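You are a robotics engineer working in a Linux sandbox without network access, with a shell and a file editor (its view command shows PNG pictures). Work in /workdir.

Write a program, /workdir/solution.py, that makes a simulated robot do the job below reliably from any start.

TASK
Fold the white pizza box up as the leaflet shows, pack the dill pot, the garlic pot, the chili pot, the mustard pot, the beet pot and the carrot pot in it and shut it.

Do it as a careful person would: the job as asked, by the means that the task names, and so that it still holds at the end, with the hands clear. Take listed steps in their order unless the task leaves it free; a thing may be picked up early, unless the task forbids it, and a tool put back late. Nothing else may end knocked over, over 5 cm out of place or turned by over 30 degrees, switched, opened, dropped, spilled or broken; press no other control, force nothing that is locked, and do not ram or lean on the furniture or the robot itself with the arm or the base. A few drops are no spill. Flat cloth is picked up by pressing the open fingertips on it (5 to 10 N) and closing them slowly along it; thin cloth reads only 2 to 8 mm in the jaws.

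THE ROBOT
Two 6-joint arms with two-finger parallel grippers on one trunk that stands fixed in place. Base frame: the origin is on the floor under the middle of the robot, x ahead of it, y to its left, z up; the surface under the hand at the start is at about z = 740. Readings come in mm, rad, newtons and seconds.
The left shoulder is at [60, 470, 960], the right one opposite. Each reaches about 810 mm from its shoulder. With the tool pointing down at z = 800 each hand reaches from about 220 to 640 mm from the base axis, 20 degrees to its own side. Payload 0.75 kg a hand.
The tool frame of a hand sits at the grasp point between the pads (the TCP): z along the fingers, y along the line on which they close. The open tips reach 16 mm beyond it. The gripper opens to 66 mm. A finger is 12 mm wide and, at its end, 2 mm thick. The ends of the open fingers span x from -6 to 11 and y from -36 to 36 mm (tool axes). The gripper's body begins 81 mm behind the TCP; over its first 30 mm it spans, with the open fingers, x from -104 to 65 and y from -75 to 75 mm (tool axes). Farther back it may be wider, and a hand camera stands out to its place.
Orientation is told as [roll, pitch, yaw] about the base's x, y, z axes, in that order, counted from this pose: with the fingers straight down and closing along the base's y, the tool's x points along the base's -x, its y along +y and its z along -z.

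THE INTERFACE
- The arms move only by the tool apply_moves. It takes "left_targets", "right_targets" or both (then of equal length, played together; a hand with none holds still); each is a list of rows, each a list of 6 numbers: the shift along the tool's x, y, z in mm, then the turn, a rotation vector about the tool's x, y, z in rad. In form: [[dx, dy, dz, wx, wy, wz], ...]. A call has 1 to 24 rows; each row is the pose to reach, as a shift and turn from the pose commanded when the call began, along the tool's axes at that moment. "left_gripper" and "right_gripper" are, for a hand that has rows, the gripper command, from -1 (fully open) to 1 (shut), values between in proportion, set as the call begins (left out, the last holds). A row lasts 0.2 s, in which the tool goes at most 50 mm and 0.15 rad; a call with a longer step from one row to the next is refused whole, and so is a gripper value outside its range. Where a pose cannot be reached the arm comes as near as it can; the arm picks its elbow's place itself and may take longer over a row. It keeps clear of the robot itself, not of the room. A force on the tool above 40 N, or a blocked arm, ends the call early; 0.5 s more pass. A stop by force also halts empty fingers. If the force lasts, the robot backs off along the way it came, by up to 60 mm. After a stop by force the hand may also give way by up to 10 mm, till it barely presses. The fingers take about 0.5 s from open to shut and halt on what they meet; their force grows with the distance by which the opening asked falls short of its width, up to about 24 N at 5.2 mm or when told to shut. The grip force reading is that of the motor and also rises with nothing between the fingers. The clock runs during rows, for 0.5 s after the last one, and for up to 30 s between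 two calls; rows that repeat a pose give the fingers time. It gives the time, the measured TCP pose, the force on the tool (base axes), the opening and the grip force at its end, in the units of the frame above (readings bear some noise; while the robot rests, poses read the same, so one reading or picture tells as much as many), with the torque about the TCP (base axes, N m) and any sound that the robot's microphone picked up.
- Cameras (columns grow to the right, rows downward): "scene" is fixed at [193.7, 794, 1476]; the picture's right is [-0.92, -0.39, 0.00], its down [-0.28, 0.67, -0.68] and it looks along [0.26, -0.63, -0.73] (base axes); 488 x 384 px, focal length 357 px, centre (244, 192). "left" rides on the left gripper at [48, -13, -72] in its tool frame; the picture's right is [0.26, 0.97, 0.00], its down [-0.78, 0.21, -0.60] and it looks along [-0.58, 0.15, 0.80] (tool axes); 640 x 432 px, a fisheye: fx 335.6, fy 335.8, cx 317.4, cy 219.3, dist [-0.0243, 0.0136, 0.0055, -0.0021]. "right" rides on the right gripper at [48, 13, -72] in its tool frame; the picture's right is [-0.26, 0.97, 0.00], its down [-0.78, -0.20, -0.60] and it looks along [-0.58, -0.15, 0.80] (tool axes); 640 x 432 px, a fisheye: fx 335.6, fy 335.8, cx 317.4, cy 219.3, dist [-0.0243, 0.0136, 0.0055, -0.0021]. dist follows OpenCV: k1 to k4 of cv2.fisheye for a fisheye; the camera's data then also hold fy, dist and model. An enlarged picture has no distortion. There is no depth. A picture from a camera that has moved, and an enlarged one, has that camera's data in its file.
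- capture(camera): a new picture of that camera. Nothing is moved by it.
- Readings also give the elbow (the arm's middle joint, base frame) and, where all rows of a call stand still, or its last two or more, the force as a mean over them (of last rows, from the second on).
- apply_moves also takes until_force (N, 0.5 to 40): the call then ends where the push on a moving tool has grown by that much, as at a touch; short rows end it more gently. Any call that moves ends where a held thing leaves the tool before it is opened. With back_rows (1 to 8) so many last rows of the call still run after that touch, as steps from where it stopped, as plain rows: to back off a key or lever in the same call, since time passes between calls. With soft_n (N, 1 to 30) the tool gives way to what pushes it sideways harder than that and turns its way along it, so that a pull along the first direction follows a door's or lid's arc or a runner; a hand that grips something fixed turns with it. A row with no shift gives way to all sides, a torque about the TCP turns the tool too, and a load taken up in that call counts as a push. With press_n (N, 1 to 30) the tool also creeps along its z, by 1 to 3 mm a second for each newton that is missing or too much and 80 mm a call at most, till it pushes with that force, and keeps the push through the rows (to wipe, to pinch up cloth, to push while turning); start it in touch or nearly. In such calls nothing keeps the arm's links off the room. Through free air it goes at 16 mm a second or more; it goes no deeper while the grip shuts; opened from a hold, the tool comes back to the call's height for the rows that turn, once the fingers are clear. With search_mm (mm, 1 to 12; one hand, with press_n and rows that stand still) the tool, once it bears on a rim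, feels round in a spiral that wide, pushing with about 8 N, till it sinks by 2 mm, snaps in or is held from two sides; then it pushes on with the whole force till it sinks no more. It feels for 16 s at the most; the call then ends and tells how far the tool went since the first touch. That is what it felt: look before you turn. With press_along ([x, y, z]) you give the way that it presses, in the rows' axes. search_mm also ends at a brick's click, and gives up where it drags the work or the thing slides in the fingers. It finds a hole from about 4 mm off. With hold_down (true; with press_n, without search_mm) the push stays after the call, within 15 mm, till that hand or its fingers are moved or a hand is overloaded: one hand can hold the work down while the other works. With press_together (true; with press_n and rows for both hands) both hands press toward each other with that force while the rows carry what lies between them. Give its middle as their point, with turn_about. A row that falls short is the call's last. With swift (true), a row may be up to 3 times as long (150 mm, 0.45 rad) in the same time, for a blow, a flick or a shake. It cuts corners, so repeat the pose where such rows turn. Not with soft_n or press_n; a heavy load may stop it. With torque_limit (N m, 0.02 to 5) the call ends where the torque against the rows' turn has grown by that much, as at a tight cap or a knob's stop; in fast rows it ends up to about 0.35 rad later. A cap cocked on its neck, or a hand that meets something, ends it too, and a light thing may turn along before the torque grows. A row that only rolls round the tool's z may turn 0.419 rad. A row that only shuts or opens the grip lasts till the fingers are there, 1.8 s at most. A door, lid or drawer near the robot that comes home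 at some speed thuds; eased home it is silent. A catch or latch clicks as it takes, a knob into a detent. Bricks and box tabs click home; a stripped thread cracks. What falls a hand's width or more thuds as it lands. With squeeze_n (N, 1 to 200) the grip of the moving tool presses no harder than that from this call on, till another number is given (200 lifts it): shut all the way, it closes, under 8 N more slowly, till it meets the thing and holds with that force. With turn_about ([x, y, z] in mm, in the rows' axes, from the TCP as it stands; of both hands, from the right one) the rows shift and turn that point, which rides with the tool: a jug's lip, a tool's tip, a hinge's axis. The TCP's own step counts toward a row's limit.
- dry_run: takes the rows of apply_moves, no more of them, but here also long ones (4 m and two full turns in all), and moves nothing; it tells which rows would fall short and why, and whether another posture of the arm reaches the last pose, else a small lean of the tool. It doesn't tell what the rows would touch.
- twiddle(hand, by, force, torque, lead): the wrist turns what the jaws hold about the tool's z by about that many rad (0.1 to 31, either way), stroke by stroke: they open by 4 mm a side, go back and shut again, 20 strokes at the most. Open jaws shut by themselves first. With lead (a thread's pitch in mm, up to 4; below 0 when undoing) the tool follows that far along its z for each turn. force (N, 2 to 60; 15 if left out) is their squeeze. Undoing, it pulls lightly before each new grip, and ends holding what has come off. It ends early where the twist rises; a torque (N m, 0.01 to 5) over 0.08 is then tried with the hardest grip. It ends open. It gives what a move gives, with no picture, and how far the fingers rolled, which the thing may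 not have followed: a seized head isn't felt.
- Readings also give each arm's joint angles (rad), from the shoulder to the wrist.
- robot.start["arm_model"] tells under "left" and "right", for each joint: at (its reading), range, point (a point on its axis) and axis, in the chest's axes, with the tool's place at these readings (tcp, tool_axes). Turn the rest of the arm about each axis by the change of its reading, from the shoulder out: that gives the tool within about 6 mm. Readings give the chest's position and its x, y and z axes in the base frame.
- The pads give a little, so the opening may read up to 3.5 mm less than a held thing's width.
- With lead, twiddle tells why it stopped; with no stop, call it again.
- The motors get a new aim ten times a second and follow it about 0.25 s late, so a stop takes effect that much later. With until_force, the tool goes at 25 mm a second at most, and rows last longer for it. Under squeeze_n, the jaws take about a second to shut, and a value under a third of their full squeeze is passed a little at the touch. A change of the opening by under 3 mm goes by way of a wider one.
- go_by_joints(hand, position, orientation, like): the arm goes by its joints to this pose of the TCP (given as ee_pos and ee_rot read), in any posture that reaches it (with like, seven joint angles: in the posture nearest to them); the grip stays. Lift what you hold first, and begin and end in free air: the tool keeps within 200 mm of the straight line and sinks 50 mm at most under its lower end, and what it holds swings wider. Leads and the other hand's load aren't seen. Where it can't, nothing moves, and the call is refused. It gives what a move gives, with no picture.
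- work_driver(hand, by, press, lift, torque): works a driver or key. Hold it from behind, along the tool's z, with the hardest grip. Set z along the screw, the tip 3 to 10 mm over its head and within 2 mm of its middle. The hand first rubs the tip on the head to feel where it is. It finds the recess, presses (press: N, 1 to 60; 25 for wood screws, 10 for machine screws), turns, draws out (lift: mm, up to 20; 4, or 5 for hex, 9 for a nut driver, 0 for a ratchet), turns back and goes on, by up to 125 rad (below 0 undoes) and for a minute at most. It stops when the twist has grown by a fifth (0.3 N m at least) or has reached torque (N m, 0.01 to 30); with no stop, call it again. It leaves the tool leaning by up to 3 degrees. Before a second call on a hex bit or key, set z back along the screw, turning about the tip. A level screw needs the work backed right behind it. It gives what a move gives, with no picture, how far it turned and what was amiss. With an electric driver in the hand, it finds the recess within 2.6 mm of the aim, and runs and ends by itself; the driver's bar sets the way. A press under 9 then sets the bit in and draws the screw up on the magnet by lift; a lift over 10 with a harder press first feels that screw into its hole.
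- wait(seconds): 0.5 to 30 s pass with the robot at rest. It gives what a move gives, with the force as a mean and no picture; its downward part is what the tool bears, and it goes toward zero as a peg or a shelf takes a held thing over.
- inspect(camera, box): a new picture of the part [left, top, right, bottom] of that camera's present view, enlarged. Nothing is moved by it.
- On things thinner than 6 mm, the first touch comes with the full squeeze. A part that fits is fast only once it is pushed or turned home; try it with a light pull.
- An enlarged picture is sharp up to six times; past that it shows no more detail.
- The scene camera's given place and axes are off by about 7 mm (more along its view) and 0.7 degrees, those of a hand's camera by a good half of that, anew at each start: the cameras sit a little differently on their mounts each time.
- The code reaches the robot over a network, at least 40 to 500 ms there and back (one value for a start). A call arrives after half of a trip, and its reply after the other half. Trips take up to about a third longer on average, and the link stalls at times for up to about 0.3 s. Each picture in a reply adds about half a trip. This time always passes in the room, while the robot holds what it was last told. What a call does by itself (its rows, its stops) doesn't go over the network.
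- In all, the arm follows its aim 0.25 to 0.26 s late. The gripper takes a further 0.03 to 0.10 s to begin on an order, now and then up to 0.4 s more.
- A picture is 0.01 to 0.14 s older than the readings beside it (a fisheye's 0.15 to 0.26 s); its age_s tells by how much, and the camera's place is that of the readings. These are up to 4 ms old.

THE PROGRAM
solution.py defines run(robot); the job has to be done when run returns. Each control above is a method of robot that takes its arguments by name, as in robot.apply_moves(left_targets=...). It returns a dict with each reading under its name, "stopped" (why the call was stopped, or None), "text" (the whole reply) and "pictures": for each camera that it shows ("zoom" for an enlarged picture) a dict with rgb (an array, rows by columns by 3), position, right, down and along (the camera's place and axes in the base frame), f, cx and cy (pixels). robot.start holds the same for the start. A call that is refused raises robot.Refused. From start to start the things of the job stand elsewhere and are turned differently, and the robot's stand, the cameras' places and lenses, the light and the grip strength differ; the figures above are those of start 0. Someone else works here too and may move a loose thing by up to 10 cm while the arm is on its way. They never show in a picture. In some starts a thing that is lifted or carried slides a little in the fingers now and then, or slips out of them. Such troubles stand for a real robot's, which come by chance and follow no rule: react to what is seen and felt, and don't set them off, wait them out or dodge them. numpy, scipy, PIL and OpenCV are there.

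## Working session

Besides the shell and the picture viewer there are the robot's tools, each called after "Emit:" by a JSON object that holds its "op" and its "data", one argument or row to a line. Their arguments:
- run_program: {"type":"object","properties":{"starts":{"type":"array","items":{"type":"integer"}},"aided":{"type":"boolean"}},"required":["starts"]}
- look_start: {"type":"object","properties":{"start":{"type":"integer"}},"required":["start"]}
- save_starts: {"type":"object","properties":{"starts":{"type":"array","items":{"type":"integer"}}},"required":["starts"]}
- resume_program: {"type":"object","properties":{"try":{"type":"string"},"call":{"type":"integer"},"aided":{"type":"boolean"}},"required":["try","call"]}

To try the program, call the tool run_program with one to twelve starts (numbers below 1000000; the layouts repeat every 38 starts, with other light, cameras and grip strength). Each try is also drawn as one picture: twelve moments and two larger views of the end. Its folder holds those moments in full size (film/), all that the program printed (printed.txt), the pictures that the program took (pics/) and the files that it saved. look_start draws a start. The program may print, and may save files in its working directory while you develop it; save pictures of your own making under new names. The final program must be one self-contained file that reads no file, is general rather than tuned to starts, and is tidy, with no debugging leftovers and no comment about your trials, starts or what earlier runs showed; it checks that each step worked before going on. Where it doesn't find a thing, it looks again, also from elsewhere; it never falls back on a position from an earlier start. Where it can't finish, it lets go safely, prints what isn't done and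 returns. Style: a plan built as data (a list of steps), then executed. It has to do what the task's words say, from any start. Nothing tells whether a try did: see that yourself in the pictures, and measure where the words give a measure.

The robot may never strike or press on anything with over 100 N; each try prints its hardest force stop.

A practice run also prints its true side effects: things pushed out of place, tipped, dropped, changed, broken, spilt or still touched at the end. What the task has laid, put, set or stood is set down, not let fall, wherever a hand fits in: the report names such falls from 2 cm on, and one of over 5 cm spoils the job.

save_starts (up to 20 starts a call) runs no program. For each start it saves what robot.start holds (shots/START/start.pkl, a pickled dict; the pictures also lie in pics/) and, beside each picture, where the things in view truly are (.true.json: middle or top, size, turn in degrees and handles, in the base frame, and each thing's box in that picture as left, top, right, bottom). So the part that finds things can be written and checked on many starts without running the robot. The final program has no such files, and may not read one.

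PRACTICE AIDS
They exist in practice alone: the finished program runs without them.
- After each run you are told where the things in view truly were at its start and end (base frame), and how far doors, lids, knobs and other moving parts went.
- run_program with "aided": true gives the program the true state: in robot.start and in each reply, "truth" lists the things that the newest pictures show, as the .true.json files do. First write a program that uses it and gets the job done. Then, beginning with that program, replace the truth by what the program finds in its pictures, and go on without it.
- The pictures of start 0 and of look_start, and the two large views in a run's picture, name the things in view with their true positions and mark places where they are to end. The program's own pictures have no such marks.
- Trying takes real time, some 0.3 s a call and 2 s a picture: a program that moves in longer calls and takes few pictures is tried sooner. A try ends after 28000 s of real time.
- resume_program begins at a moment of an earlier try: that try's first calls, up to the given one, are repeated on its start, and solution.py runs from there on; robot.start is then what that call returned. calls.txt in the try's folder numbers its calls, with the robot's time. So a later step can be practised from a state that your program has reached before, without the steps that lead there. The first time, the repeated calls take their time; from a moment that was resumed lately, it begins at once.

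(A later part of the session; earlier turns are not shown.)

```bash
cd /workdir; ls; wc -l src/*.py; cat runs/063_start97/log.txt | tail -40
```

```text
__pycache__
build.py
calfit.pkl
core.py
dbg.py
e1.py
e2.py
e3.py
e4.py
e5.py
e6.py
e7.py
exp.py
fold.py
geo.py
kin.py
lay.py
lib.py
lib0.py
mock.py
mont.py
ops.py
pics
rect.py
runs
shots
solution.py
src
src_058
src_059
src_060
src_061
start0
summ.py
t.py
tab.py
top.py
v
vis.py
  166 src/1_base.py
  130 src/2_box.py
   82 src/3_see.py
  312 src/3b_track.py
  321 src/4_arms.py
  724 src/5_fold.py
  210 src/6_pots.py
  127 src/7_plan.py
 2072 total
== find the blank 0 t=0 real 0
blank (array([456., 304., 740.]), np.float64(36.0)) (array([451.8, 305.8, 740. ]), np.float64(37.2264762742387))
Traceback (most recent call last):
  File "solution.py", line 2173, in run
    try: _run(Proxy(robot))
         ~~~~^^^^^^^^^^^^^^
  File "solution.py", line 2068, in run
    if not attempt(bot, step):
           ~~~~~~~^^^^^^^^^^^
  File "solution.py", line 2165, in attempt
    D.bot=bot; D.step=step.text; D.site=None; LOG('==',step.text,D.n,'t=%.0f'%D.clock,'real %.0f'%(time.time()-D.t0)); return _at(bot,step)
                                                                                                                              ~~~^^^^^^^^^^
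  File "solution.py", line 2056, in attempt
    if step.action(bot, *step.arguments):
       ~~~~~~~~~~~^^^^^^^^^^^^^^^^^^^^^^
  File "solution.py", line 1969, in locate_blank
    arm.swing(p, R, width=66)
    ~~~~~~~~~^^^^^^^^^^^^^^^^
  File "solution.py", line 877, in swing
    if self.go(*self.way_to(p, R), by_joints=True, mode='free', **options):
                ~~~~~~~~~~~^^^^^^
  File "solution.py", line 854, in way_to
    groups = [balls(other.side, *other.pose(), other.opening()) + [0, 0, 0, 10], self.bot.things]
              ~~~~~^^^^^^^^^^^^^^^^^^^^^^^^^^^^^^^^^^^^^^^^^^^^
  File "solution.py", line 158, in balls
    elbow, wrist = forward(side, inverse(side, p, R))[2][2:4]
                   ~~~~~~~^^^^^^^^^^^^^^^^^^^^^^^^^^^
  File "solution.py", line 111, in forward
    a = rot([0, 0, s * q[0]])
                       ~^^^
TypeError: 'NoneType' object is not subscriptable
END 1 t=0 real 1 
```

```bash
cd /workdir; cat src/1_base.py src/4_arms.py
```

```text
"""Fold a pizza box from its flat blank, pack the six pots in it and shut the lid.

Lengths are in mm. Angles are in degrees, except for joints and rotation vectors. The box frame lies in the middle of
the base, with X toward the right side wall, Y toward the lid and Z up from the table.
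"""
from collections import namedtuple
from contextlib import suppress
from copy import copy
from itertools import product

import cv2
import numpy as np
from scipy import ndimage
from scipy.optimize import least_squares
from scipy.spatial import KDTree
from scipy.spatial.transform import Rotation


class Trouble(Exception):
    """Something did not go as planned; the step is tried again."""


# ---------------------------------------------------------------------------------------------------------- geometry

def vec(*v):
    return np.array(v, float)


def sin(deg):
    return np.sin(np.radians(deg))


def cos(deg):
    return np.cos(np.radians(deg))


def norm(v):
    return np.linalg.norm(v, axis=-1)


def rot(v):
    return cv2.Rodrigues(np.asarray(v, float))[0]


def log_rot(R):
    return Rotation.from_matrix(R).as_rotvec()


def rot_x(deg):
    return rot([np.radians(deg), 0, 0])


def rot_y(deg):
    return rot([0, np.radians(deg), 0])


def rot_z(deg):
    return rot([0, 0, np.radians(deg)])


def level(deg):
    """Unit vector in the x-y plane."""
    return vec(cos(deg), sin(deg), 0)


def rising(deg):
    """Unit vector in the x-z plane."""
    return vec(cos(deg), 0, sin(deg))


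def distance_to(things, points):
    """How far each point lies from the nearest of the things, seen from above."""
    return KDTree(things[:, :2]).query(points[:, :2])[0]


def bearing(v):
    return np.degrees(np.arctan2(v[1], v[0]))


UP = vec(0, 0, 1)
TABLE = 740.0

# --------------------------------------------------------------------------------------------------------- the robot

SHOULDER = {'left': vec(60, 470, 960), 'right': vec(60, -470, 960)}
UPPER_ARM, FOREARM, HAND, ELBOW_OFFSET = 305.94, 300.0, 199.7, 0.1974
JOINT_LOW = vec(-3.05, -1.815, 0.035, -3.05, -1.83, -3.05)
JOINT_HIGH = vec(3.05, 1.2217, 3.106, 3.05, 2.199, 3.05)
STIFFNESS = vec(65, 250, 200, 90, 120, 10)  # N m / rad
POINTING_DOWN = np.diag([-1.0, 1, -1])
TIP = vec(4.3, 0, 16.3)  # between the fingertips, in the tool frame
CAMERA_AT = vec(48.4, -12.9, -72.2)
CAMERA_AXES = np.array([[.2565, .9665, 0], [-.7758, .2059, -.5965], [-.5765, .153, .8026]]).T
MOUNT = {'left': (CAMERA_AT, CAMERA_AXES),
         'right': (CAMERA_AT * [1, -1, 1], np.diag([1, -1, 1]) @ CAMERA_AXES @ np.diag([-1, 1, 1]))}
HULL = np.array([(x, s * y, z) for s in (1, -1) for x, y, z in
                 ((-130, 30, -120), (65, 25, -72), (20, 75, -81), (-20, 75, -81), (0, 35, -200))], float)
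FINGER_BALLS = np.array([(4, 2, 9, 8), (5, 7, -16, 12), (5, 12, -48, 20)], float)
HAND_BALLS = np.array([(0, 52, -96, 26), (0, -52, -96, 26), (0, 0, -100, 35), (52, 0, -78, 24), (-60, 0, -108, 34),
                       (-105, 0, -118, 32), (0, 0, -150, 42), (0, 0, -200, 45)], float)


def tool(heading, tilt=0, spin=0):
    """Tool axes with the fingers down, then tilted toward `heading`, where the camera also looks."""
    return rot_z(heading) @ rot_y(-tilt) @ POINTING_DOWN @ rot_z(spin)


def forward(side, q):
    """Tool position and axes, and a point on each joint's axis and that axis."""
    s = -1 if side == 'left' else 1
    a = rot([0, 0, s * q[0]])
    b = a @ rot([0, q[1], 0])
    c = b @ rot([0, q[2], 0])
    d = c @ rot([0, 0, s * q[3]])
    e = d @ rot([0, q[4], 0])
    f = e @ rot([0, 0, s * q[5]])
    shoulder = SHOULDER[side]
    elbow = shoulder + b @ rising(90 - np.degrees(ELBOW_OFFSET)) * UPPER_ARM
    wrist = elbow + c[:, 2] * FOREARM
    return (wrist + f[:, 2] * HAND, f, [shoulder, shoulder, elbow, wrist, wrist, wrist],
            [s * a[:, 2], a[:, 1], b[:, 1], s * c[:, 2], d[:, 1], s * e[:, 2]])


def inverse(side, p, R):
    """Joint angles for a tool pose, or None out of reach."""
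    s = -1 if side == 'left' else 1
    w = p - R[:, 2] * HAND - SHOULDER[side]
    d = norm(w)
    if not 60 < d < UPPER_ARM + FOREARM - 1:
        return None
    turn, lean = np.arctan2(w[1], w[0]), np.arctan2(np.hypot(w[0], w[1]), w[2])
    upper = lean - np.arccos((UPPER_ARM ** 2 + d * d - FOREARM ** 2) / (2 * UPPER_ARM * d)) - ELBOW_OFFSET
    fore = lean + np.arccos((FOREARM ** 2 + d * d - UPPER_ARM ** 2) / (2 * FOREARM * d))
    m = (rot([0, 0, turn]) @ rot([0, fore, 0])).T @ R
    return vec(s * turn, upper, fore - upper, s * np.arctan2(m[1, 2], m[0, 2]), np.arccos(np.clip(m[2, 2], -1, 1)),
               s * np.arctan2(m[2, 1], -m[2, 0]))


def room(side, p, R):
    """How freely an arm takes a pose: 1 or more is free, below 0 is impossible."""
    reach = (UPPER_ARM + FOREARM - 4 - norm(p - R[:, 2] * HAND - SHOULDER[side])) / 30
    q = inverse(side, p, R) if reach > 0 else None
    if q is None:
        return min(reach, 0) - .1
    hull = p + HULL @ R.T
    trunk = np.maximum(hull[:, 0] - 180, hull[:, 2] - 900).min()
    return min(reach, trunk / 15, min((q - JOINT_LOW).min(), (JOINT_HIGH - q).min(), q[4] - .15) / .15)


def strain(side, q, push, across=0):
    """How far the joints have to be aimed beyond their place for a fingertip to exert a force."""
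    p, R, points, axes = forward(side, q)
    return (np.cross(p + R @ (TIP + [0, across, 0]) - np.array(points), push) * axes).sum(1) / 1000 / STIFFNESS


def balls(side, p, R, width=0):
    """The fingers, hand and forearm as spheres (x, y, z, radius)."""
    elbow, wrist = forward(side, inverse(side, p, R))[2][2:4]
    finger = FINGER_BALLS + [0, width / 2, 0, 0]
    hand = np.r_[finger, finger * [1, -1, 1, 1], HAND_BALLS]
    return np.r_[np.c_[p + hand[:, :3] @ R.T, hand[:, 3]], np.c_[np.linspace(wrist, elbow, 6), np.full(6, 42)]]


def gap(a, b):
    return (norm(a[:, None, :3] - b[None, :, :3]) - a[:, None, 3] - b[None, :, 3]).min(initial=999)


# ---------------------------------------------------------------------------------------------------------- the arms

class Arm:
    """One arm. It corrects for the joints' offsets, friction and softness."""

    def __init__(self, bot, side):
        self.bot, self.side = bot, side
        self.offsets, self.mount = np.zeros(6), MOUNT[side]
        self.lag_up = np.radians([.12, .6, .55, .1, .35, .15])
        self.lag_down = np.radians([.12, 1.15, .5, .25, .45, .15])
        self.aim = self.travel = self.lens = None
        self.command, self.direction, self.adrift = self.reading(), np.zeros(6), False

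    def rebase(self):
        """After a stop the robot counts from where the tool stands."""
        self.command, self.direction, self.adrift = self.reading(), np.zeros(6), True

    def value(self, name):
        return np.array(self.bot.last[f'{self.side}_{name}'])

    def reading(self):
        return self.value('ee_pos'), Rotation.from_euler('xyz', self.value('ee_rot')).as_matrix() @ POINTING_DOWN

    def opening(self):
        return float(self.value('opening'))

    def grip_force(self):
        return float(self.value('gripper_force'))

    def pressing(self):
        return self.value('contact_force')[2]

    def joints(self):
        told, solved = np.delete(self.value('joint angles'), 2), inverse(self.side, *self.reading())
        return told if solved is None or abs(solved - told).max() > .02 else (told + solved) / 2

    def pose(self):
        return forward(self.side, self.joints() + self.offsets)[:2]

    def tip(self, finger=0):
        p, R = self.pose()
        return p + R @ (TIP + [0, finger * self.opening() / 2, 0])

    def solve(self, p, R):
        inward = SHOULDER[self.side] - p + HAND * R[:, 2]
        q = inverse(self.side, p + inward * np.clip(1 - (UPPER_ARM + FOREARM - 1.5) / norm(inward), 0, .01), R)
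        if q is None or np.maximum(q - self.offsets - JOINT_HIGH, JOINT_LOW - q + self.offsets).max() > .04:
            raise Trouble(f'the {self.side} hand cannot reach there')
        return np.clip(q - self.offsets, JOINT_LOW + .002, JOINT_HIGH - .002)

    def joint_path(self, start, way, step, turn, by_joints):
        path = []
        for (p0, R0), (p1, R1) in zip([start] + way, way):
            if by_joints:
                q0, q1 = self.solve(p0, R0), self.solve(p1, R1)
                n = max(abs(q1 - q0) @ [600, 600, 450, 0, 200, 0] / step, abs(q1 - q0).max() / turn)
                path += list(np.linspace(q0, q1, int(n) + 2)[1:])
            else:
                w = log_rot(R0.T @ R1)
                n = max(1, int(np.ceil(max(norm(p1 - p0) / step, norm(w) / turn))))
                path += [self.solve(p0 + (p1 - p0) * i / n, R0 @ rot(w * i / n)) for i in range(1, n + 1)]
        return path

    def go(self, *way, width=None, step=35, turn=.13, by_joints=False, mode='fresh', push=None, finger=0, **options):
        """Move through poses. `push` is a force for a fingertip to exert.

        Mode 'fresh' starts from the measured pose and 'free' also learns the friction. 'track' goes on from the last
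        aim, and 'hold' does so without changing the allowance for friction.
        """
        fresh = mode in ('fresh', 'free')
        start = self.pose() if fresh else self.aim
        q = self.joints() if fresh else self.solve(*start)
        path = self.joint_path(start, list(way), step, turn, by_joints)
        self.aim, self.travel = way[-1], path[-1] - (path[-3] if len(path) > 2 else self.joints())
        poses = []
        for goal in path:
            moving = (abs(goal - q) > (.0007 if fresh else .002)) & (mode != 'hold')
            self.direction, q = np.where(moving, np.sign(goal - q), self.direction), np.where(moving, goal, q)
            command = goal + self.lag_up * (self.direction > 0) - self.lag_down * (self.direction < 0)
            if push is not None:
                command += strain(self.side, goal, push, finger * self.opening() / 2)
            command = np.clip(command, JOINT_LOW + .002, JOINT_HIGH - .002)
            command[2] = max(command[2], .21)
            poses.append(forward(self.side, command)[:2])
        stop = self.send(poses, width, **options)
        if mode == 'free' and not stop:
            self.learn()
        return stop

    def send(self, poses, width=None, **options):
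        """Play commanded poses, with the jaws told to `width`. Returns why the robot stopped early, if it did."""
        rows = []
        for (p0, R0), (p1, R1) in zip([self.command] + poses, poses):
            w = log_rot(R0.T @ R1)
            n = int(max(norm(p1 - p0) / 48, norm(w) / .145)) + 1
            rows += [(p0 + (p1 - p0) * i / n, R0 @ rot(w * i / n)) for i in range(1, n + 1)]
        if width is not None:
            options[f'{self.side}_gripper'] = float(np.clip(1 - width / 33, -1, 1))
        for first in range(0, len(rows), 24):
            part, (p0, R0) = rows[first:first + 24], self.command
            options[f'{self.side}_targets'] = [[*(R0.T @ (p - p0)), *log_rot(R0.T @ R)] for p, R in part]
            reply = self.bot.note(self.bot.robot.apply_moves(**options))
            self.command = part[-1]
            if reply['stopped'] or 'out of reach' in reply['text']:
                self.rebase()
                if 'would meet' in reply['text']:
                    raise Trouble('the robot is in its own way')
                return reply['stopped'] or 'out of reach'
        return None

    def learn(self):
        """Update how far each joint trails its command."""
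        command = inverse(self.side, *self.command)
        if command is not None:
            lag = command - self.joints()
            self.lag_up += .4 * (self.travel > .01) * (np.clip(lag, -.01, .035) - self.lag_up)
            self.lag_down += .4 * (self.travel < -.01) * (np.clip(-lag, -.01, .035) - self.lag_down)

    def to(self, *way, within=.7, tries=4, **options):
        """Move through free air and correct until the tool is at the last pose."""
        if self.go(*way, mode='free', **options):
            raise Trouble(f'the {self.side} hand met something')
        self.correct(*way[-1], within, tries)

    def correct(self, p, R, within, tries):
        goal = self.solve(p, R)
        for _ in range(tries):
            now, axes = self.pose()
            command = inverse(self.side, *self.command)
            if command is None or (norm(now - p) < within and norm(log_rot(axes @ R.T)) < .008):
                return
            error = goal - self.joints()
            off = abs(error) > [.0008, .0008, .001, .003, .002, .004]
            reversing = off & (np.sign(error) != self.direction)
            lag = .85 * np.where(error > 0, self.lag_up, -self.lag_down)
            command = np.where(reversing, goal + lag, command + off * error)
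            self.direction = np.where(off, np.sign(error), self.direction)
            pose = forward(self.side, np.clip(command, JOINT_LOW, JOINT_HIGH))[:2]
            if norm(pose[0] - self.command[0]) > 45:
                return
            self.send([pose])

    def jaws(self, width, rows=3, **options):
        return self.send([self.command] * rows, width, **options)

    def rise(self, height):
        """Lift the fingertips straight up to at least this height above the table."""
        p, R = self.pose()
        lift = TABLE + height - min(self.tip(1)[2], self.tip(-1)[2])
        if lift > 8:
            above = [p + lift * UP + k * level(bearing(SHOULDER[self.side] - p)) for k in (0, 15, 30, 50)]
            self.go((max(above, key=lambda at: min(room(self.side, at, R), .1)), R))

    def raised(self, p, R, height, back):
        """A pose above this one and drawn toward the shoulder, farther if need be; or None."""
        inward = level(bearing(SHOULDER[self.side] - p))
        options = (vec(*p[:2], max(p[2], TABLE + height)) + (back + k) * inward for k in (0, 30, 60, 90))
        return next(((at, R) for at in options if room(self.side, at, R) > .2), None)

    def way_to(self, p, R):
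        """Poses that lead to this one without brushing the other arm, the box or anything else."""
        other = self.bot.left if self is self.bot.right else self.bot.right
        groups = [balls(other.side, *other.pose(), other.opening()) + [0, 0, 0, 10], self.bot.things]
        groups += [self.bot.box.balls()] if self.bot.box else []
        here, options = self.pose(), []
        for k, detour in enumerate((None, (0, 80), (150, 0), (210, 0), (150, 80), (280, 0), (280, 80), (340, 0))):
            way = [self.raised(*here, *detour), self.raised(p, R, *detour), (p, R)] if detour else [(p, R)]
            if all(way):
                path = [self.joints()] + self.joint_path(here, way, 25, .2, True)
                bodies = [balls(self.side, *forward(self.side, q + self.offsets)[:2], self.opening()) for q in path]
                gaps = np.array([[gap(group, body) for group in groups] for body in bodies])
                options.append(((gaps - gaps[[0, -1]].min(0, initial=12)).min(), -k, way))
                if options[-1][0] > -2:
                    break
        return max(options)[2]

    def swing(self, p, R, **options):
        """Go to a pose in free air by the joints."""
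        if self.adrift:
            here, axes = self.command = self.reading()
            self.adrift = False
            with suppress(self.bot.robot.Refused):
                self.bot.note(self.bot.robot.go_by_joints(
                    hand=self.side, position=here.tolist(), like=self.value('joint angles').tolist(),
                    orientation=Rotation.from_matrix(axes @ POINTING_DOWN).as_euler('xyz').tolist()))
        if self.go(*self.way_to(p, R), by_joints=True, mode='free', **options):
            raise Trouble(f'the {self.side} hand met something')

    def park(self):
        s = 1 if self.side == 'left' else -1
        p = vec(330, s * 320, TABLE + 280)
        if norm(self.pose()[0] - p) > 30:
            self.rise(75)
            self.swing(p, tool(-s * 20), width=66, squeeze_n=200)

    def camera(self, joints, offsets=None, mount=None):
        p, R = forward(self.side, joints + (self.offsets if offsets is None else offsets))[:2]
        at, axes = mount or self.mount
        return p + R @ at, R @ axes

    def picture(self):
        """A picture from the resting hand, with the corrected camera pose."""
        self.jaws(None, 1)
        pic = Picture(self.bot.robot.capture(camera=self.side)['pictures'][self.side])
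        at, axes = MOUNT[self.side]
        R = pic.R @ axes.T
        pic.joints = inverse(self.side, pic.p - R @ at, R)
        pic.p, pic.R = self.camera(pic.joints)
        return pic

    def picture_from(self, options):
        """A picture from the cheapest of these poses."""
        if not options:
            raise Trouble('there is no view of that place')
        self.rise(75)
        self.swing(*min(options, key=lambda option: option[0])[1:], width=66, squeeze_n=200)
        return self.picture()

    def foresee(self, p, R):
        """The camera as it would stand at this tool pose, with the part of its view that the fingers hide."""
        pic = copy(self.lens)
        pic.p, pic.R = p + R @ self.mount[0], R @ self.mount[1]
        return pic

    def calibrate(self, views, box, move_box):
        """Fit the joint offsets, the camera mount and maybe the blank's pose to views of the flat blank."""
        views = [(pic, *fit) for pic in views for fit in [fit_flat(pic, box)] if fit]
        if len(views) < 3:
            raise Trouble(f'the {self.side} camera does not see the blank well enough')
        self.lens = copy(views[0][0])
        self.lens.dark = np.median([view[0].dark for view in views], 0)
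        seen_tips = np.median([find_fingertips(view[0], self.side) for view in views], 0)
        tips = TIP + np.outer([-1, 1] if self.side == 'left' else [1, -1], [0, 32.9, 0])
        spread = vec(1.5, 1, 1, 1.5, 2, 3, 3, 3, 3, .4, .4, .4, *([60, 60, 1.5, 8] if move_box else [.3, .3, .3, .1]))
        at, axes = MOUNT[self.side]

        def unpack(x):
            mount = at + x[6:9], rot(np.radians(x[9:12])) @ axes
            return np.radians(x[:6]), mount, box.centre + x[12:15], box.yaw + x[15]

        def errors(x):
            offsets, mount, centre, yaw = unpack(x)
            out = [x / spread, (views[0][0].project(tips, *mount) - seen_tips).ravel() / .7]
            for pic, model, pixels, outward in views:
                uv = pic.project(centre + model @ rot_z(yaw).T, *self.camera(pic.joints, offsets, mount))
                r = ((uv - pixels) * outward).sum(1)
                out.append(r / (1 + (r / .7) ** 2) ** .25 / 1.2)
            return np.concatenate(out)

        fit = least_squares(errors, np.zeros(16))
        if np.percentile(abs(fit.fun), 85) > 1.2:
            raise Trouble(f'the views of the {self.side} camera do not agree')
        self.offsets, self.mount, centre, yaw = unpack(fit.x)
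        if move_box:
            box.centre, box.yaw = centre, yaw


class Bot:
    """The robot and what it knows of the job."""

    def __init__(self, robot):
        self.robot, self.last = robot, robot.start
        self.left, self.right = Arm(self, 'left'), Arm(self, 'right')
        self.box = None
        self.fixed = {}  # the angles of hinges that are locked
        self.pots = {}
        self.free_to = None  # the y up to which the table is bare beyond the lid
        self.clear_from = 165  # the least y of the box at which the pots leave room to fold its front
        self.bare_spots = None
        self.things = np.zeros((0, 4))  # whatever else stands on the table, as spheres
        self.finished = set()
        self.clicks = 0
        self.retries = self.misses = 0  # this step's failed tries, and those in which the right hand missed the box

    def note(self, reply):
        self.last = reply
        self.clicks += reply['text'].count('click')
        if reply['stopped']:
            self.left.rebase()
            self.right.rebase()
        return reply

    def wait(self, seconds):
        self.note(self.robot.wait(seconds=seconds))

    def viewpoints(self, arm, target, heading, height):
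        """Tool poses that hold the camera above a point, or as nearly as may be, and how far each is from that."""
        home, card = level(bearing(SHOULDER[arm.side] - target)), self.box and self.box.balls()
        for turn in range(-150, 181, 30):
            R = tool(heading + turn)
            for back in range(0, 330, 15):
                p = target + height * UP + 70 * R[:, 0] - R @ arm.mount[0] + back * home
                if room(arm.side, p, R) > .6 and p[0] > 230:
                    if not self.box or gap(card, balls(arm.side, p, R, 66)) > 20:
                        yield abs(turn) + back, p, R
                    break

    def view(self, arm, target, heading, height):
        """Take a picture of a place from above."""
        return arm.picture_from(list(self.viewpoints(arm, target, heading, height)))

    def look(self, at=(0, 0), moved=(), heading=None, height=215):
        """Update the box's pose and the hinges that `moved`. Take the most telling views until it is certain."""
        arm, box, pics = self.left, self.box, []
        heading = bearing(-arm.pose()[1][:, 0]) if heading is None else heading
        pivot, inward = box.at(*at), box.at(0, 60) - box.at(*at)
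        moved = tuple(name for name in moved if name not in self.fixed)
        for higher in (0, 25, 130, 150, 60):
            options = []
            for target in (pivot, pivot + inward * min(1, 55 / (norm(inward) + 1))):
                for detour, p, R in self.viewpoints(arm, target, heading, height + higher):
                    pic = arm.foresee(p, R)
                    if all(pic.R[:, 2] @ other.R[:, 2] < .93 for other in pics):
                        options.append((doubt_left(box, pics + [pic], moved, pivot) + detour / 600, p, R))
            pics.append(arm.picture_from(options))
            guess, sureness = track(box, pics, moved, pivot)
            if sureness >= 1 - .12 * (len(pics) - 1):
                box.centre, box.yaw, box.angle = guess.centre, guess.yaw, guess.angle | self.fixed
                return pics[-1]
        raise Trouble('the box cannot be made out')
```

```bash
cd /workdir; cat src/7_plan.py; cat build.py; cat mock.py
```

```text
# ---------------------------------------------------------------------------------------------------------- the plan

def locate_blank(bot):
    """Find the blank, and calibrate the left hand on it."""
    bot.box = None
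    found = find_blank(Picture(bot.robot.capture(camera='scene')['pictures']['scene']))
    for y, heading in ((220, 0), (120, -60), (350, 40)):
        found = found or find_blank(bot.view(bot.left, vec(430, y, TABLE), heading, 400))
    if not found:
        return False
    bot.box = found
    box, arm, views = bot.box, bot.left, []
    for y, turn, tilt, height in ((40, 0, 15, 230), (150, 80, 20, 170), (-30, 150, 10, 150), (60, -70, 25, 150),
                                  (-20, -140, 5, 190)):
        target = box.at(0, y)
        ahead = bearing(target - SHOULDER['left'])
        R = tool(ahead + turn, -tilt)
        sight = R @ CAMERA_AXES[:, 2]
        for back in range(0, 260, 20):
            p = target + sight * height / sight[2] - R @ CAMERA_AT - back * level(ahead)
            p[0] = np.clip(p[0], 260, box.centre[0] + 40)
            if room('left', p, R) > .6:
                arm.swing(p, R, width=66)
                views.append(arm.picture())
                break
    arm.calibrate(views, box, True)
    return True


def measure_room(bot):
    """See how far the table is bare beyond the lid."""
    end = max(bot.box.at(0, 353)[1], 480)
    bot.free_to = free_run(bot.view(bot.left, vec(430, end + 30, TABLE), 90, 330), bot.box)
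    return bot.free_to > 440


def calibrate_right(bot):
    """Calibrate the right hand on the same blank, so that both hands agree."""
    box, arm, views = bot.box, bot.right, []
    bot.left.park()
    at, axes = MOUNT['right']
    for y, turn, elevation, roll, distance in ((-60, 0, 45, 0, 280), (-90, 35, 40, -30, 260), (-40, -25, 55, 40, 260),
                                               (-100, 10, 35, -60, 250), (-80, -10, 40, 60, 240)):
        target = box.at(0, y)
        for k in range(12):
            side, rise = bearing(SHOULDER['right'] - target) + turn * (1 - k / 14), max(25, elevation - 2.5 * k)
            sight, across = -cos(rise) * level(side) - sin(rise) * UP, level(side - 90)
            R = np.c_[across, np.cross(sight, across), sight] @ rot_z(roll) @ rot_x(-10) @ axes.T
            p = target - sight * (distance + 15 * k) - R @ at
            if room('right', p, R) > .7 and p[2] > TABLE + 90:
                arm.swing(p, R, width=66)
                views.append(arm.picture())
                break
    arm.calibrate(views, box, False)
    return True


# A step's action returns whether it worked. `moves` names the hinges that a failed try may have left anywhere.
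Step = namedtuple('Step', 'text action moves arguments tries', defaults=((), (), 3))
PLAN = [
    Step('find the blank', locate_blank),
    Step('measure the room on the table', measure_room),
    Step('calibrate the right hand', calibrate_right),
    Step('move pots out of the way', clear_way, tries=5),
    Step('fold up one side wall', raise_side, tuple(SIDES), tries=4),
    Step('fold up the other side wall', raise_side, tuple(SIDES), tries=4),
    Step('fold in the right front ear', fold_ear, ('right front ear',), ('right', 'front')),
    Step('fold in the left front ear', fold_ear, ('left front ear',), ('left', 'front')),
    Step('fold in the right back ear', fold_ear, ('right back ear',), ('right', 'back')),
    Step('fold in the left back ear', fold_ear, ('left back ear',), ('left', 'back')),
    Step('crease the inner wall', raise_flap, FRONT[1:], ('inner wall',)),
    Step('fold up the front wall', raise_front, FRONT),
    Step('roll the inner wall over until its tabs click', roll_front, FRONT, tries=6),
    Step('fold up the right lid wing', raise_flap, ('right lid wing',), ('right lid wing',)),
    Step('fold up the left lid wing', raise_flap, ('left lid wing',), ('left lid wing',)),
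    Step('fold up the lid flap', raise_flap, ('lid flap',), ('lid flap',)),
    Step('fold up the back wall and the lid', raise_lid, COVER),
    Step('pack the six pots', pack_pots, tries=8),
    Step('shut the lid', shut_lid, COVER, tries=6),
]


def let_go(bot):
    """Open the hands and draw them clear of the work."""
    for arm in (bot.right, bot.left):
        try:
            p, R = arm.pose()
            if p[2] < TABLE + 240:
                width = min(66, arm.opening() + 20)
                if room(arm.side, p + 3 * UP, R) > .1:
                    arm.go(*[(p + 3 * UP, R)] * 3, width=width, squeeze_n=200)
                else:
                    arm.jaws(width, squeeze_n=200)
                away = [p + 3 * UP - 50 * R[:, 2], p + 40 * UP - 25 * R[:, 2], p + 60 * UP]
                with suppress(Trouble):
                    arm.go((max(away, key=lambda at: min(room(arm.side, at, R), .3)), R), step=12)
                    arm.rise(110)
            arm.park()
        except (Trouble, bot.robot.Refused) as trouble:
            print(f'The {arm.side} hand is not clear: {trouble}')


def attempt(bot, step):
    """Do a step; after a failure let go, look at the box afresh and try again."""
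    bot.misses = 0
    for bot.retries in range(step.tries):
        try:
            if bot.retries and bot.free_to:
                bot.look((0, 40), step.moves, 0, 370)
            if step.action(bot, *step.arguments):
                return True
            print(f'Not yet done: {step.text}')
        except (Trouble, bot.robot.Refused) as trouble:
            print(f'Trouble ({step.text}): {trouble}')
        let_go(bot)
    return False


def run(robot):
    bot = Bot(robot)
    for k, step in enumerate(PLAN):
        if not attempt(bot, step):
            print('Not done: ' + '; '.join(rest.text for rest in PLAN[k:]))
            return
    let_go(bot)
    print('The box is folded, packed and shut.')
import sys,glob
s=''.join(open(f).read() for f in sorted(glob.glob('/workdir/src/*.py')))
open('/workdir/lib.py','w').write(s)
if len(sys.argv)>1: s+=open('/workdir/dbg.py').read()+open('/workdir/'+sys.argv[1]).read()
open('/workdir/solution.py','w').write(s)
"""kinematic dry run of the whole plan: finds python errors, reach problems and pot plans"""
import sys,pickle,time,traceback; import numpy as np
import lib as L
from lib import *
from lay import load
class Refused(Exception): pass
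def frames():
    f=sys._getframe(); o={}
    while f: o.setdefault(f.f_code.co_name,f); f=f.f_back
    return o
class Robot:
    Refused=Refused
    def __init__(s,S):
        st=pickle.load(open(f'shots/{S}/start.pkl','rb')); s.n=0; s.rows=0; s.w={'left':66,'right':66}; s.log=[]
        s.P={h:(np.array(st[h+'_ee_pos']),Rotation.from_euler('xyz',st[h+'_ee_rot']).as_matrix()@POINTING_DOWN) for h in s.w}
        s.start=s.reply(); s.mingap=999
    def capture(s,camera): return {'pictures':{'scene':SCENE}}
    def reply(s):
        r=dict(stopped=None,text=''); F=frames()
        for h,(p,R) in s.P.items():
            q=inverse(h,p,R)
            if q is None: q=s.q[h]
            s.q=getattr(s,'q',{}); s.q[h]=q
            r.update({h+'_ee_pos':p,h+'_ee_rot':Rotation.from_matrix(R@POINTING_DOWN).as_euler('xyz'),h+'_joint angles':np.insert(q,2,0),h+'_opening':max(s.w[h],41 if 'carry' in F else 8 if 'roll_front' in F and 'move_box' not in F else 3),h+'_gripper_force':14,h+'_contact_force':[0,0,15]})
        return r
    def apply_moves(s,**k):
        s.n+=1
        for h in s.w:
            if h+'_targets' in k:
                p,R=s.P[h]; T=np.array(k[h+'_targets']); s.rows+=len(T); assert len(T)<=24 and norm(np.diff(np.r_[[[0,0,0]],T[:,:3]],axis=0)).max()<50
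                for t in T[::2]:
                    s.P[h]=(p+R@t[:3],R@rot(t[3:]))
                    if all(inverse(a,*s.P[a]) is not None for a in s.w):
                        g=gap(*[balls(a,*s.P[a]) for a in s.w])
                        if g<s.mingap: s.mingap=g; s.where=[n for n in frames() if n in dir(L)][:2]
                s.P[h]=(p+R@T[-1,:3],R@rot(T[-1,3:]))
                if h+'_gripper' in k: s.w[h]=(1-k[h+'_gripper'])*33
        return s.reply()
    def wait(s,seconds): s.rows+=5*seconds; return s.reply()
st0=pickle.load(open('shots/0/start.pkl','rb')); SCENE=st0['pictures']['scene']; LENS=Picture(st0['pictures']['left'])
def one(S):
    T=load(S); robot=Robot(S); pots={n:vec(*T[n]['centre'][:2],740) for n in POTS}; carries=[]
    L.find_blank=lambda pics:Box(vec(*T['box']['centre'][:2],740),T['box']['yaw'])
    def pic(arm): arm.jaws(None,1); arm.lag_up*=0; arm.lag_down*=0; robot.pics=getattr(robot,'pics',0)+1; arm.lens=LENS; return arm.foresee(*arm.pose())
    Arm.picture=pic; Arm.calibrate=lambda s,v,b,m:len(v)>=4 or print('  few views',s.side,len(v)); Arm.learn=lambda s:None
    L.free_run=lambda p,b:{31:478,13:535,1:540,25:545,35:550,34:535,14:545,11:545}.get(S,700); L.bare_spots=lambda v,k:TH[S]['spots']
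    L.find_things=lambda v,k:TH[S]['things']; L.find_pots=lambda p,b:dict(pots) if b.total(*COVER)<150 else {}; L.STIFFNESS=STIFFNESS*1e3
    def track(box,pics,moved,pivot): step(box,moved); return box,2
    def step(box,moved):
        F=frames(); a=box.angle; last=robot.__dict__.setdefault('seen',{}); step=F['attempt'].f_locals['step'].text; k=last[step]=last.get(step,0)+('move_box' not in F and 'drag_blank' not in F)
        if 'move_box' in F or 'drag_blank' in F or k<2: return True
        if 'stand_flap' in F and a[moved[-1]]>60 and F['stand_flap'].f_lineno<F['stand_flap'].f_code.co_firstlineno+14: return True
        if 'stand_flap' in F: n=moved[-1]; a[n]=a[n]+28 if 'lift_flap' in F else 66 if a[n]<60 else 90
        elif 'fold_ear' in F: n=moved[0]; a[n]=45 if a[n]<30 else 70 if a[n]<60 else 89; a[n.split()[0]+' side']=78
        elif 'raise_front' in F: a['front wall']+=25; a['inner wall']=68
        elif 'straighten_sides' in F: a[moved[0]]=86 if len(moved)==1 else a[moved[0]]
        elif 'roll_front' in F and 'hold' in F['roll_front'].f_locals: a.update({'front wall':90,'wall top':90,'inner wall':90}); F['roll_front'].f_locals['bot'].clicks=2
        elif 'shut_lid' in F and 'p' in F['shut_lid'].f_locals: a['back wall']=a['lid']=90
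        return True
    L.track=track
    def carry(bot,name,arm,tilt,spin,goal,put):
        CARRY(bot,name,arm,tilt,spin,goal,put); pots[name]=goal; carries.append(f"{arm.side[0]}{tilt}{'>' if in_box(bot.box,goal) else ''}")
    L.carry=carry; t=time.time()
    try: L.run(robot)
    except Exception: traceback.print_exc()
    print(S,'calls',robot.n,'pics',robot.pics,'sim %.0f'%(robot.rows*.2+robot.n*.8),'gap %.0f'%robot.mingap,robot.where,' '.join(carries),'%.0fs'%(time.time()-t))
CARRY=L.carry; TH=pickle.load(open('v/things.pkl','rb'))
import os
if os.environ.get('FAST'):
    def skip(bot):
        b=bot.box; b.centre,b.yaw=work_pose(bot); b.centre,b.yaw=work_pose(bot,350,150); b.angle.update(dict.fromkeys(HINGES,90)); b.angle.update({'back wall':42,'lid':15}); return True
    L.PLAN=L.PLAN[:4]+[Step('skip',skip),L.PLAN[-2]]
for S in map(int,sys.argv[1:] or range(38)): one(S)
```

Emit:
{"op": "save_starts", "data": {
  "starts": [97]
}}

```text
shots/97: start.pkl, pics/000_scene.true.json, pics/000_right.true.json, pics/000_left.true.json
```

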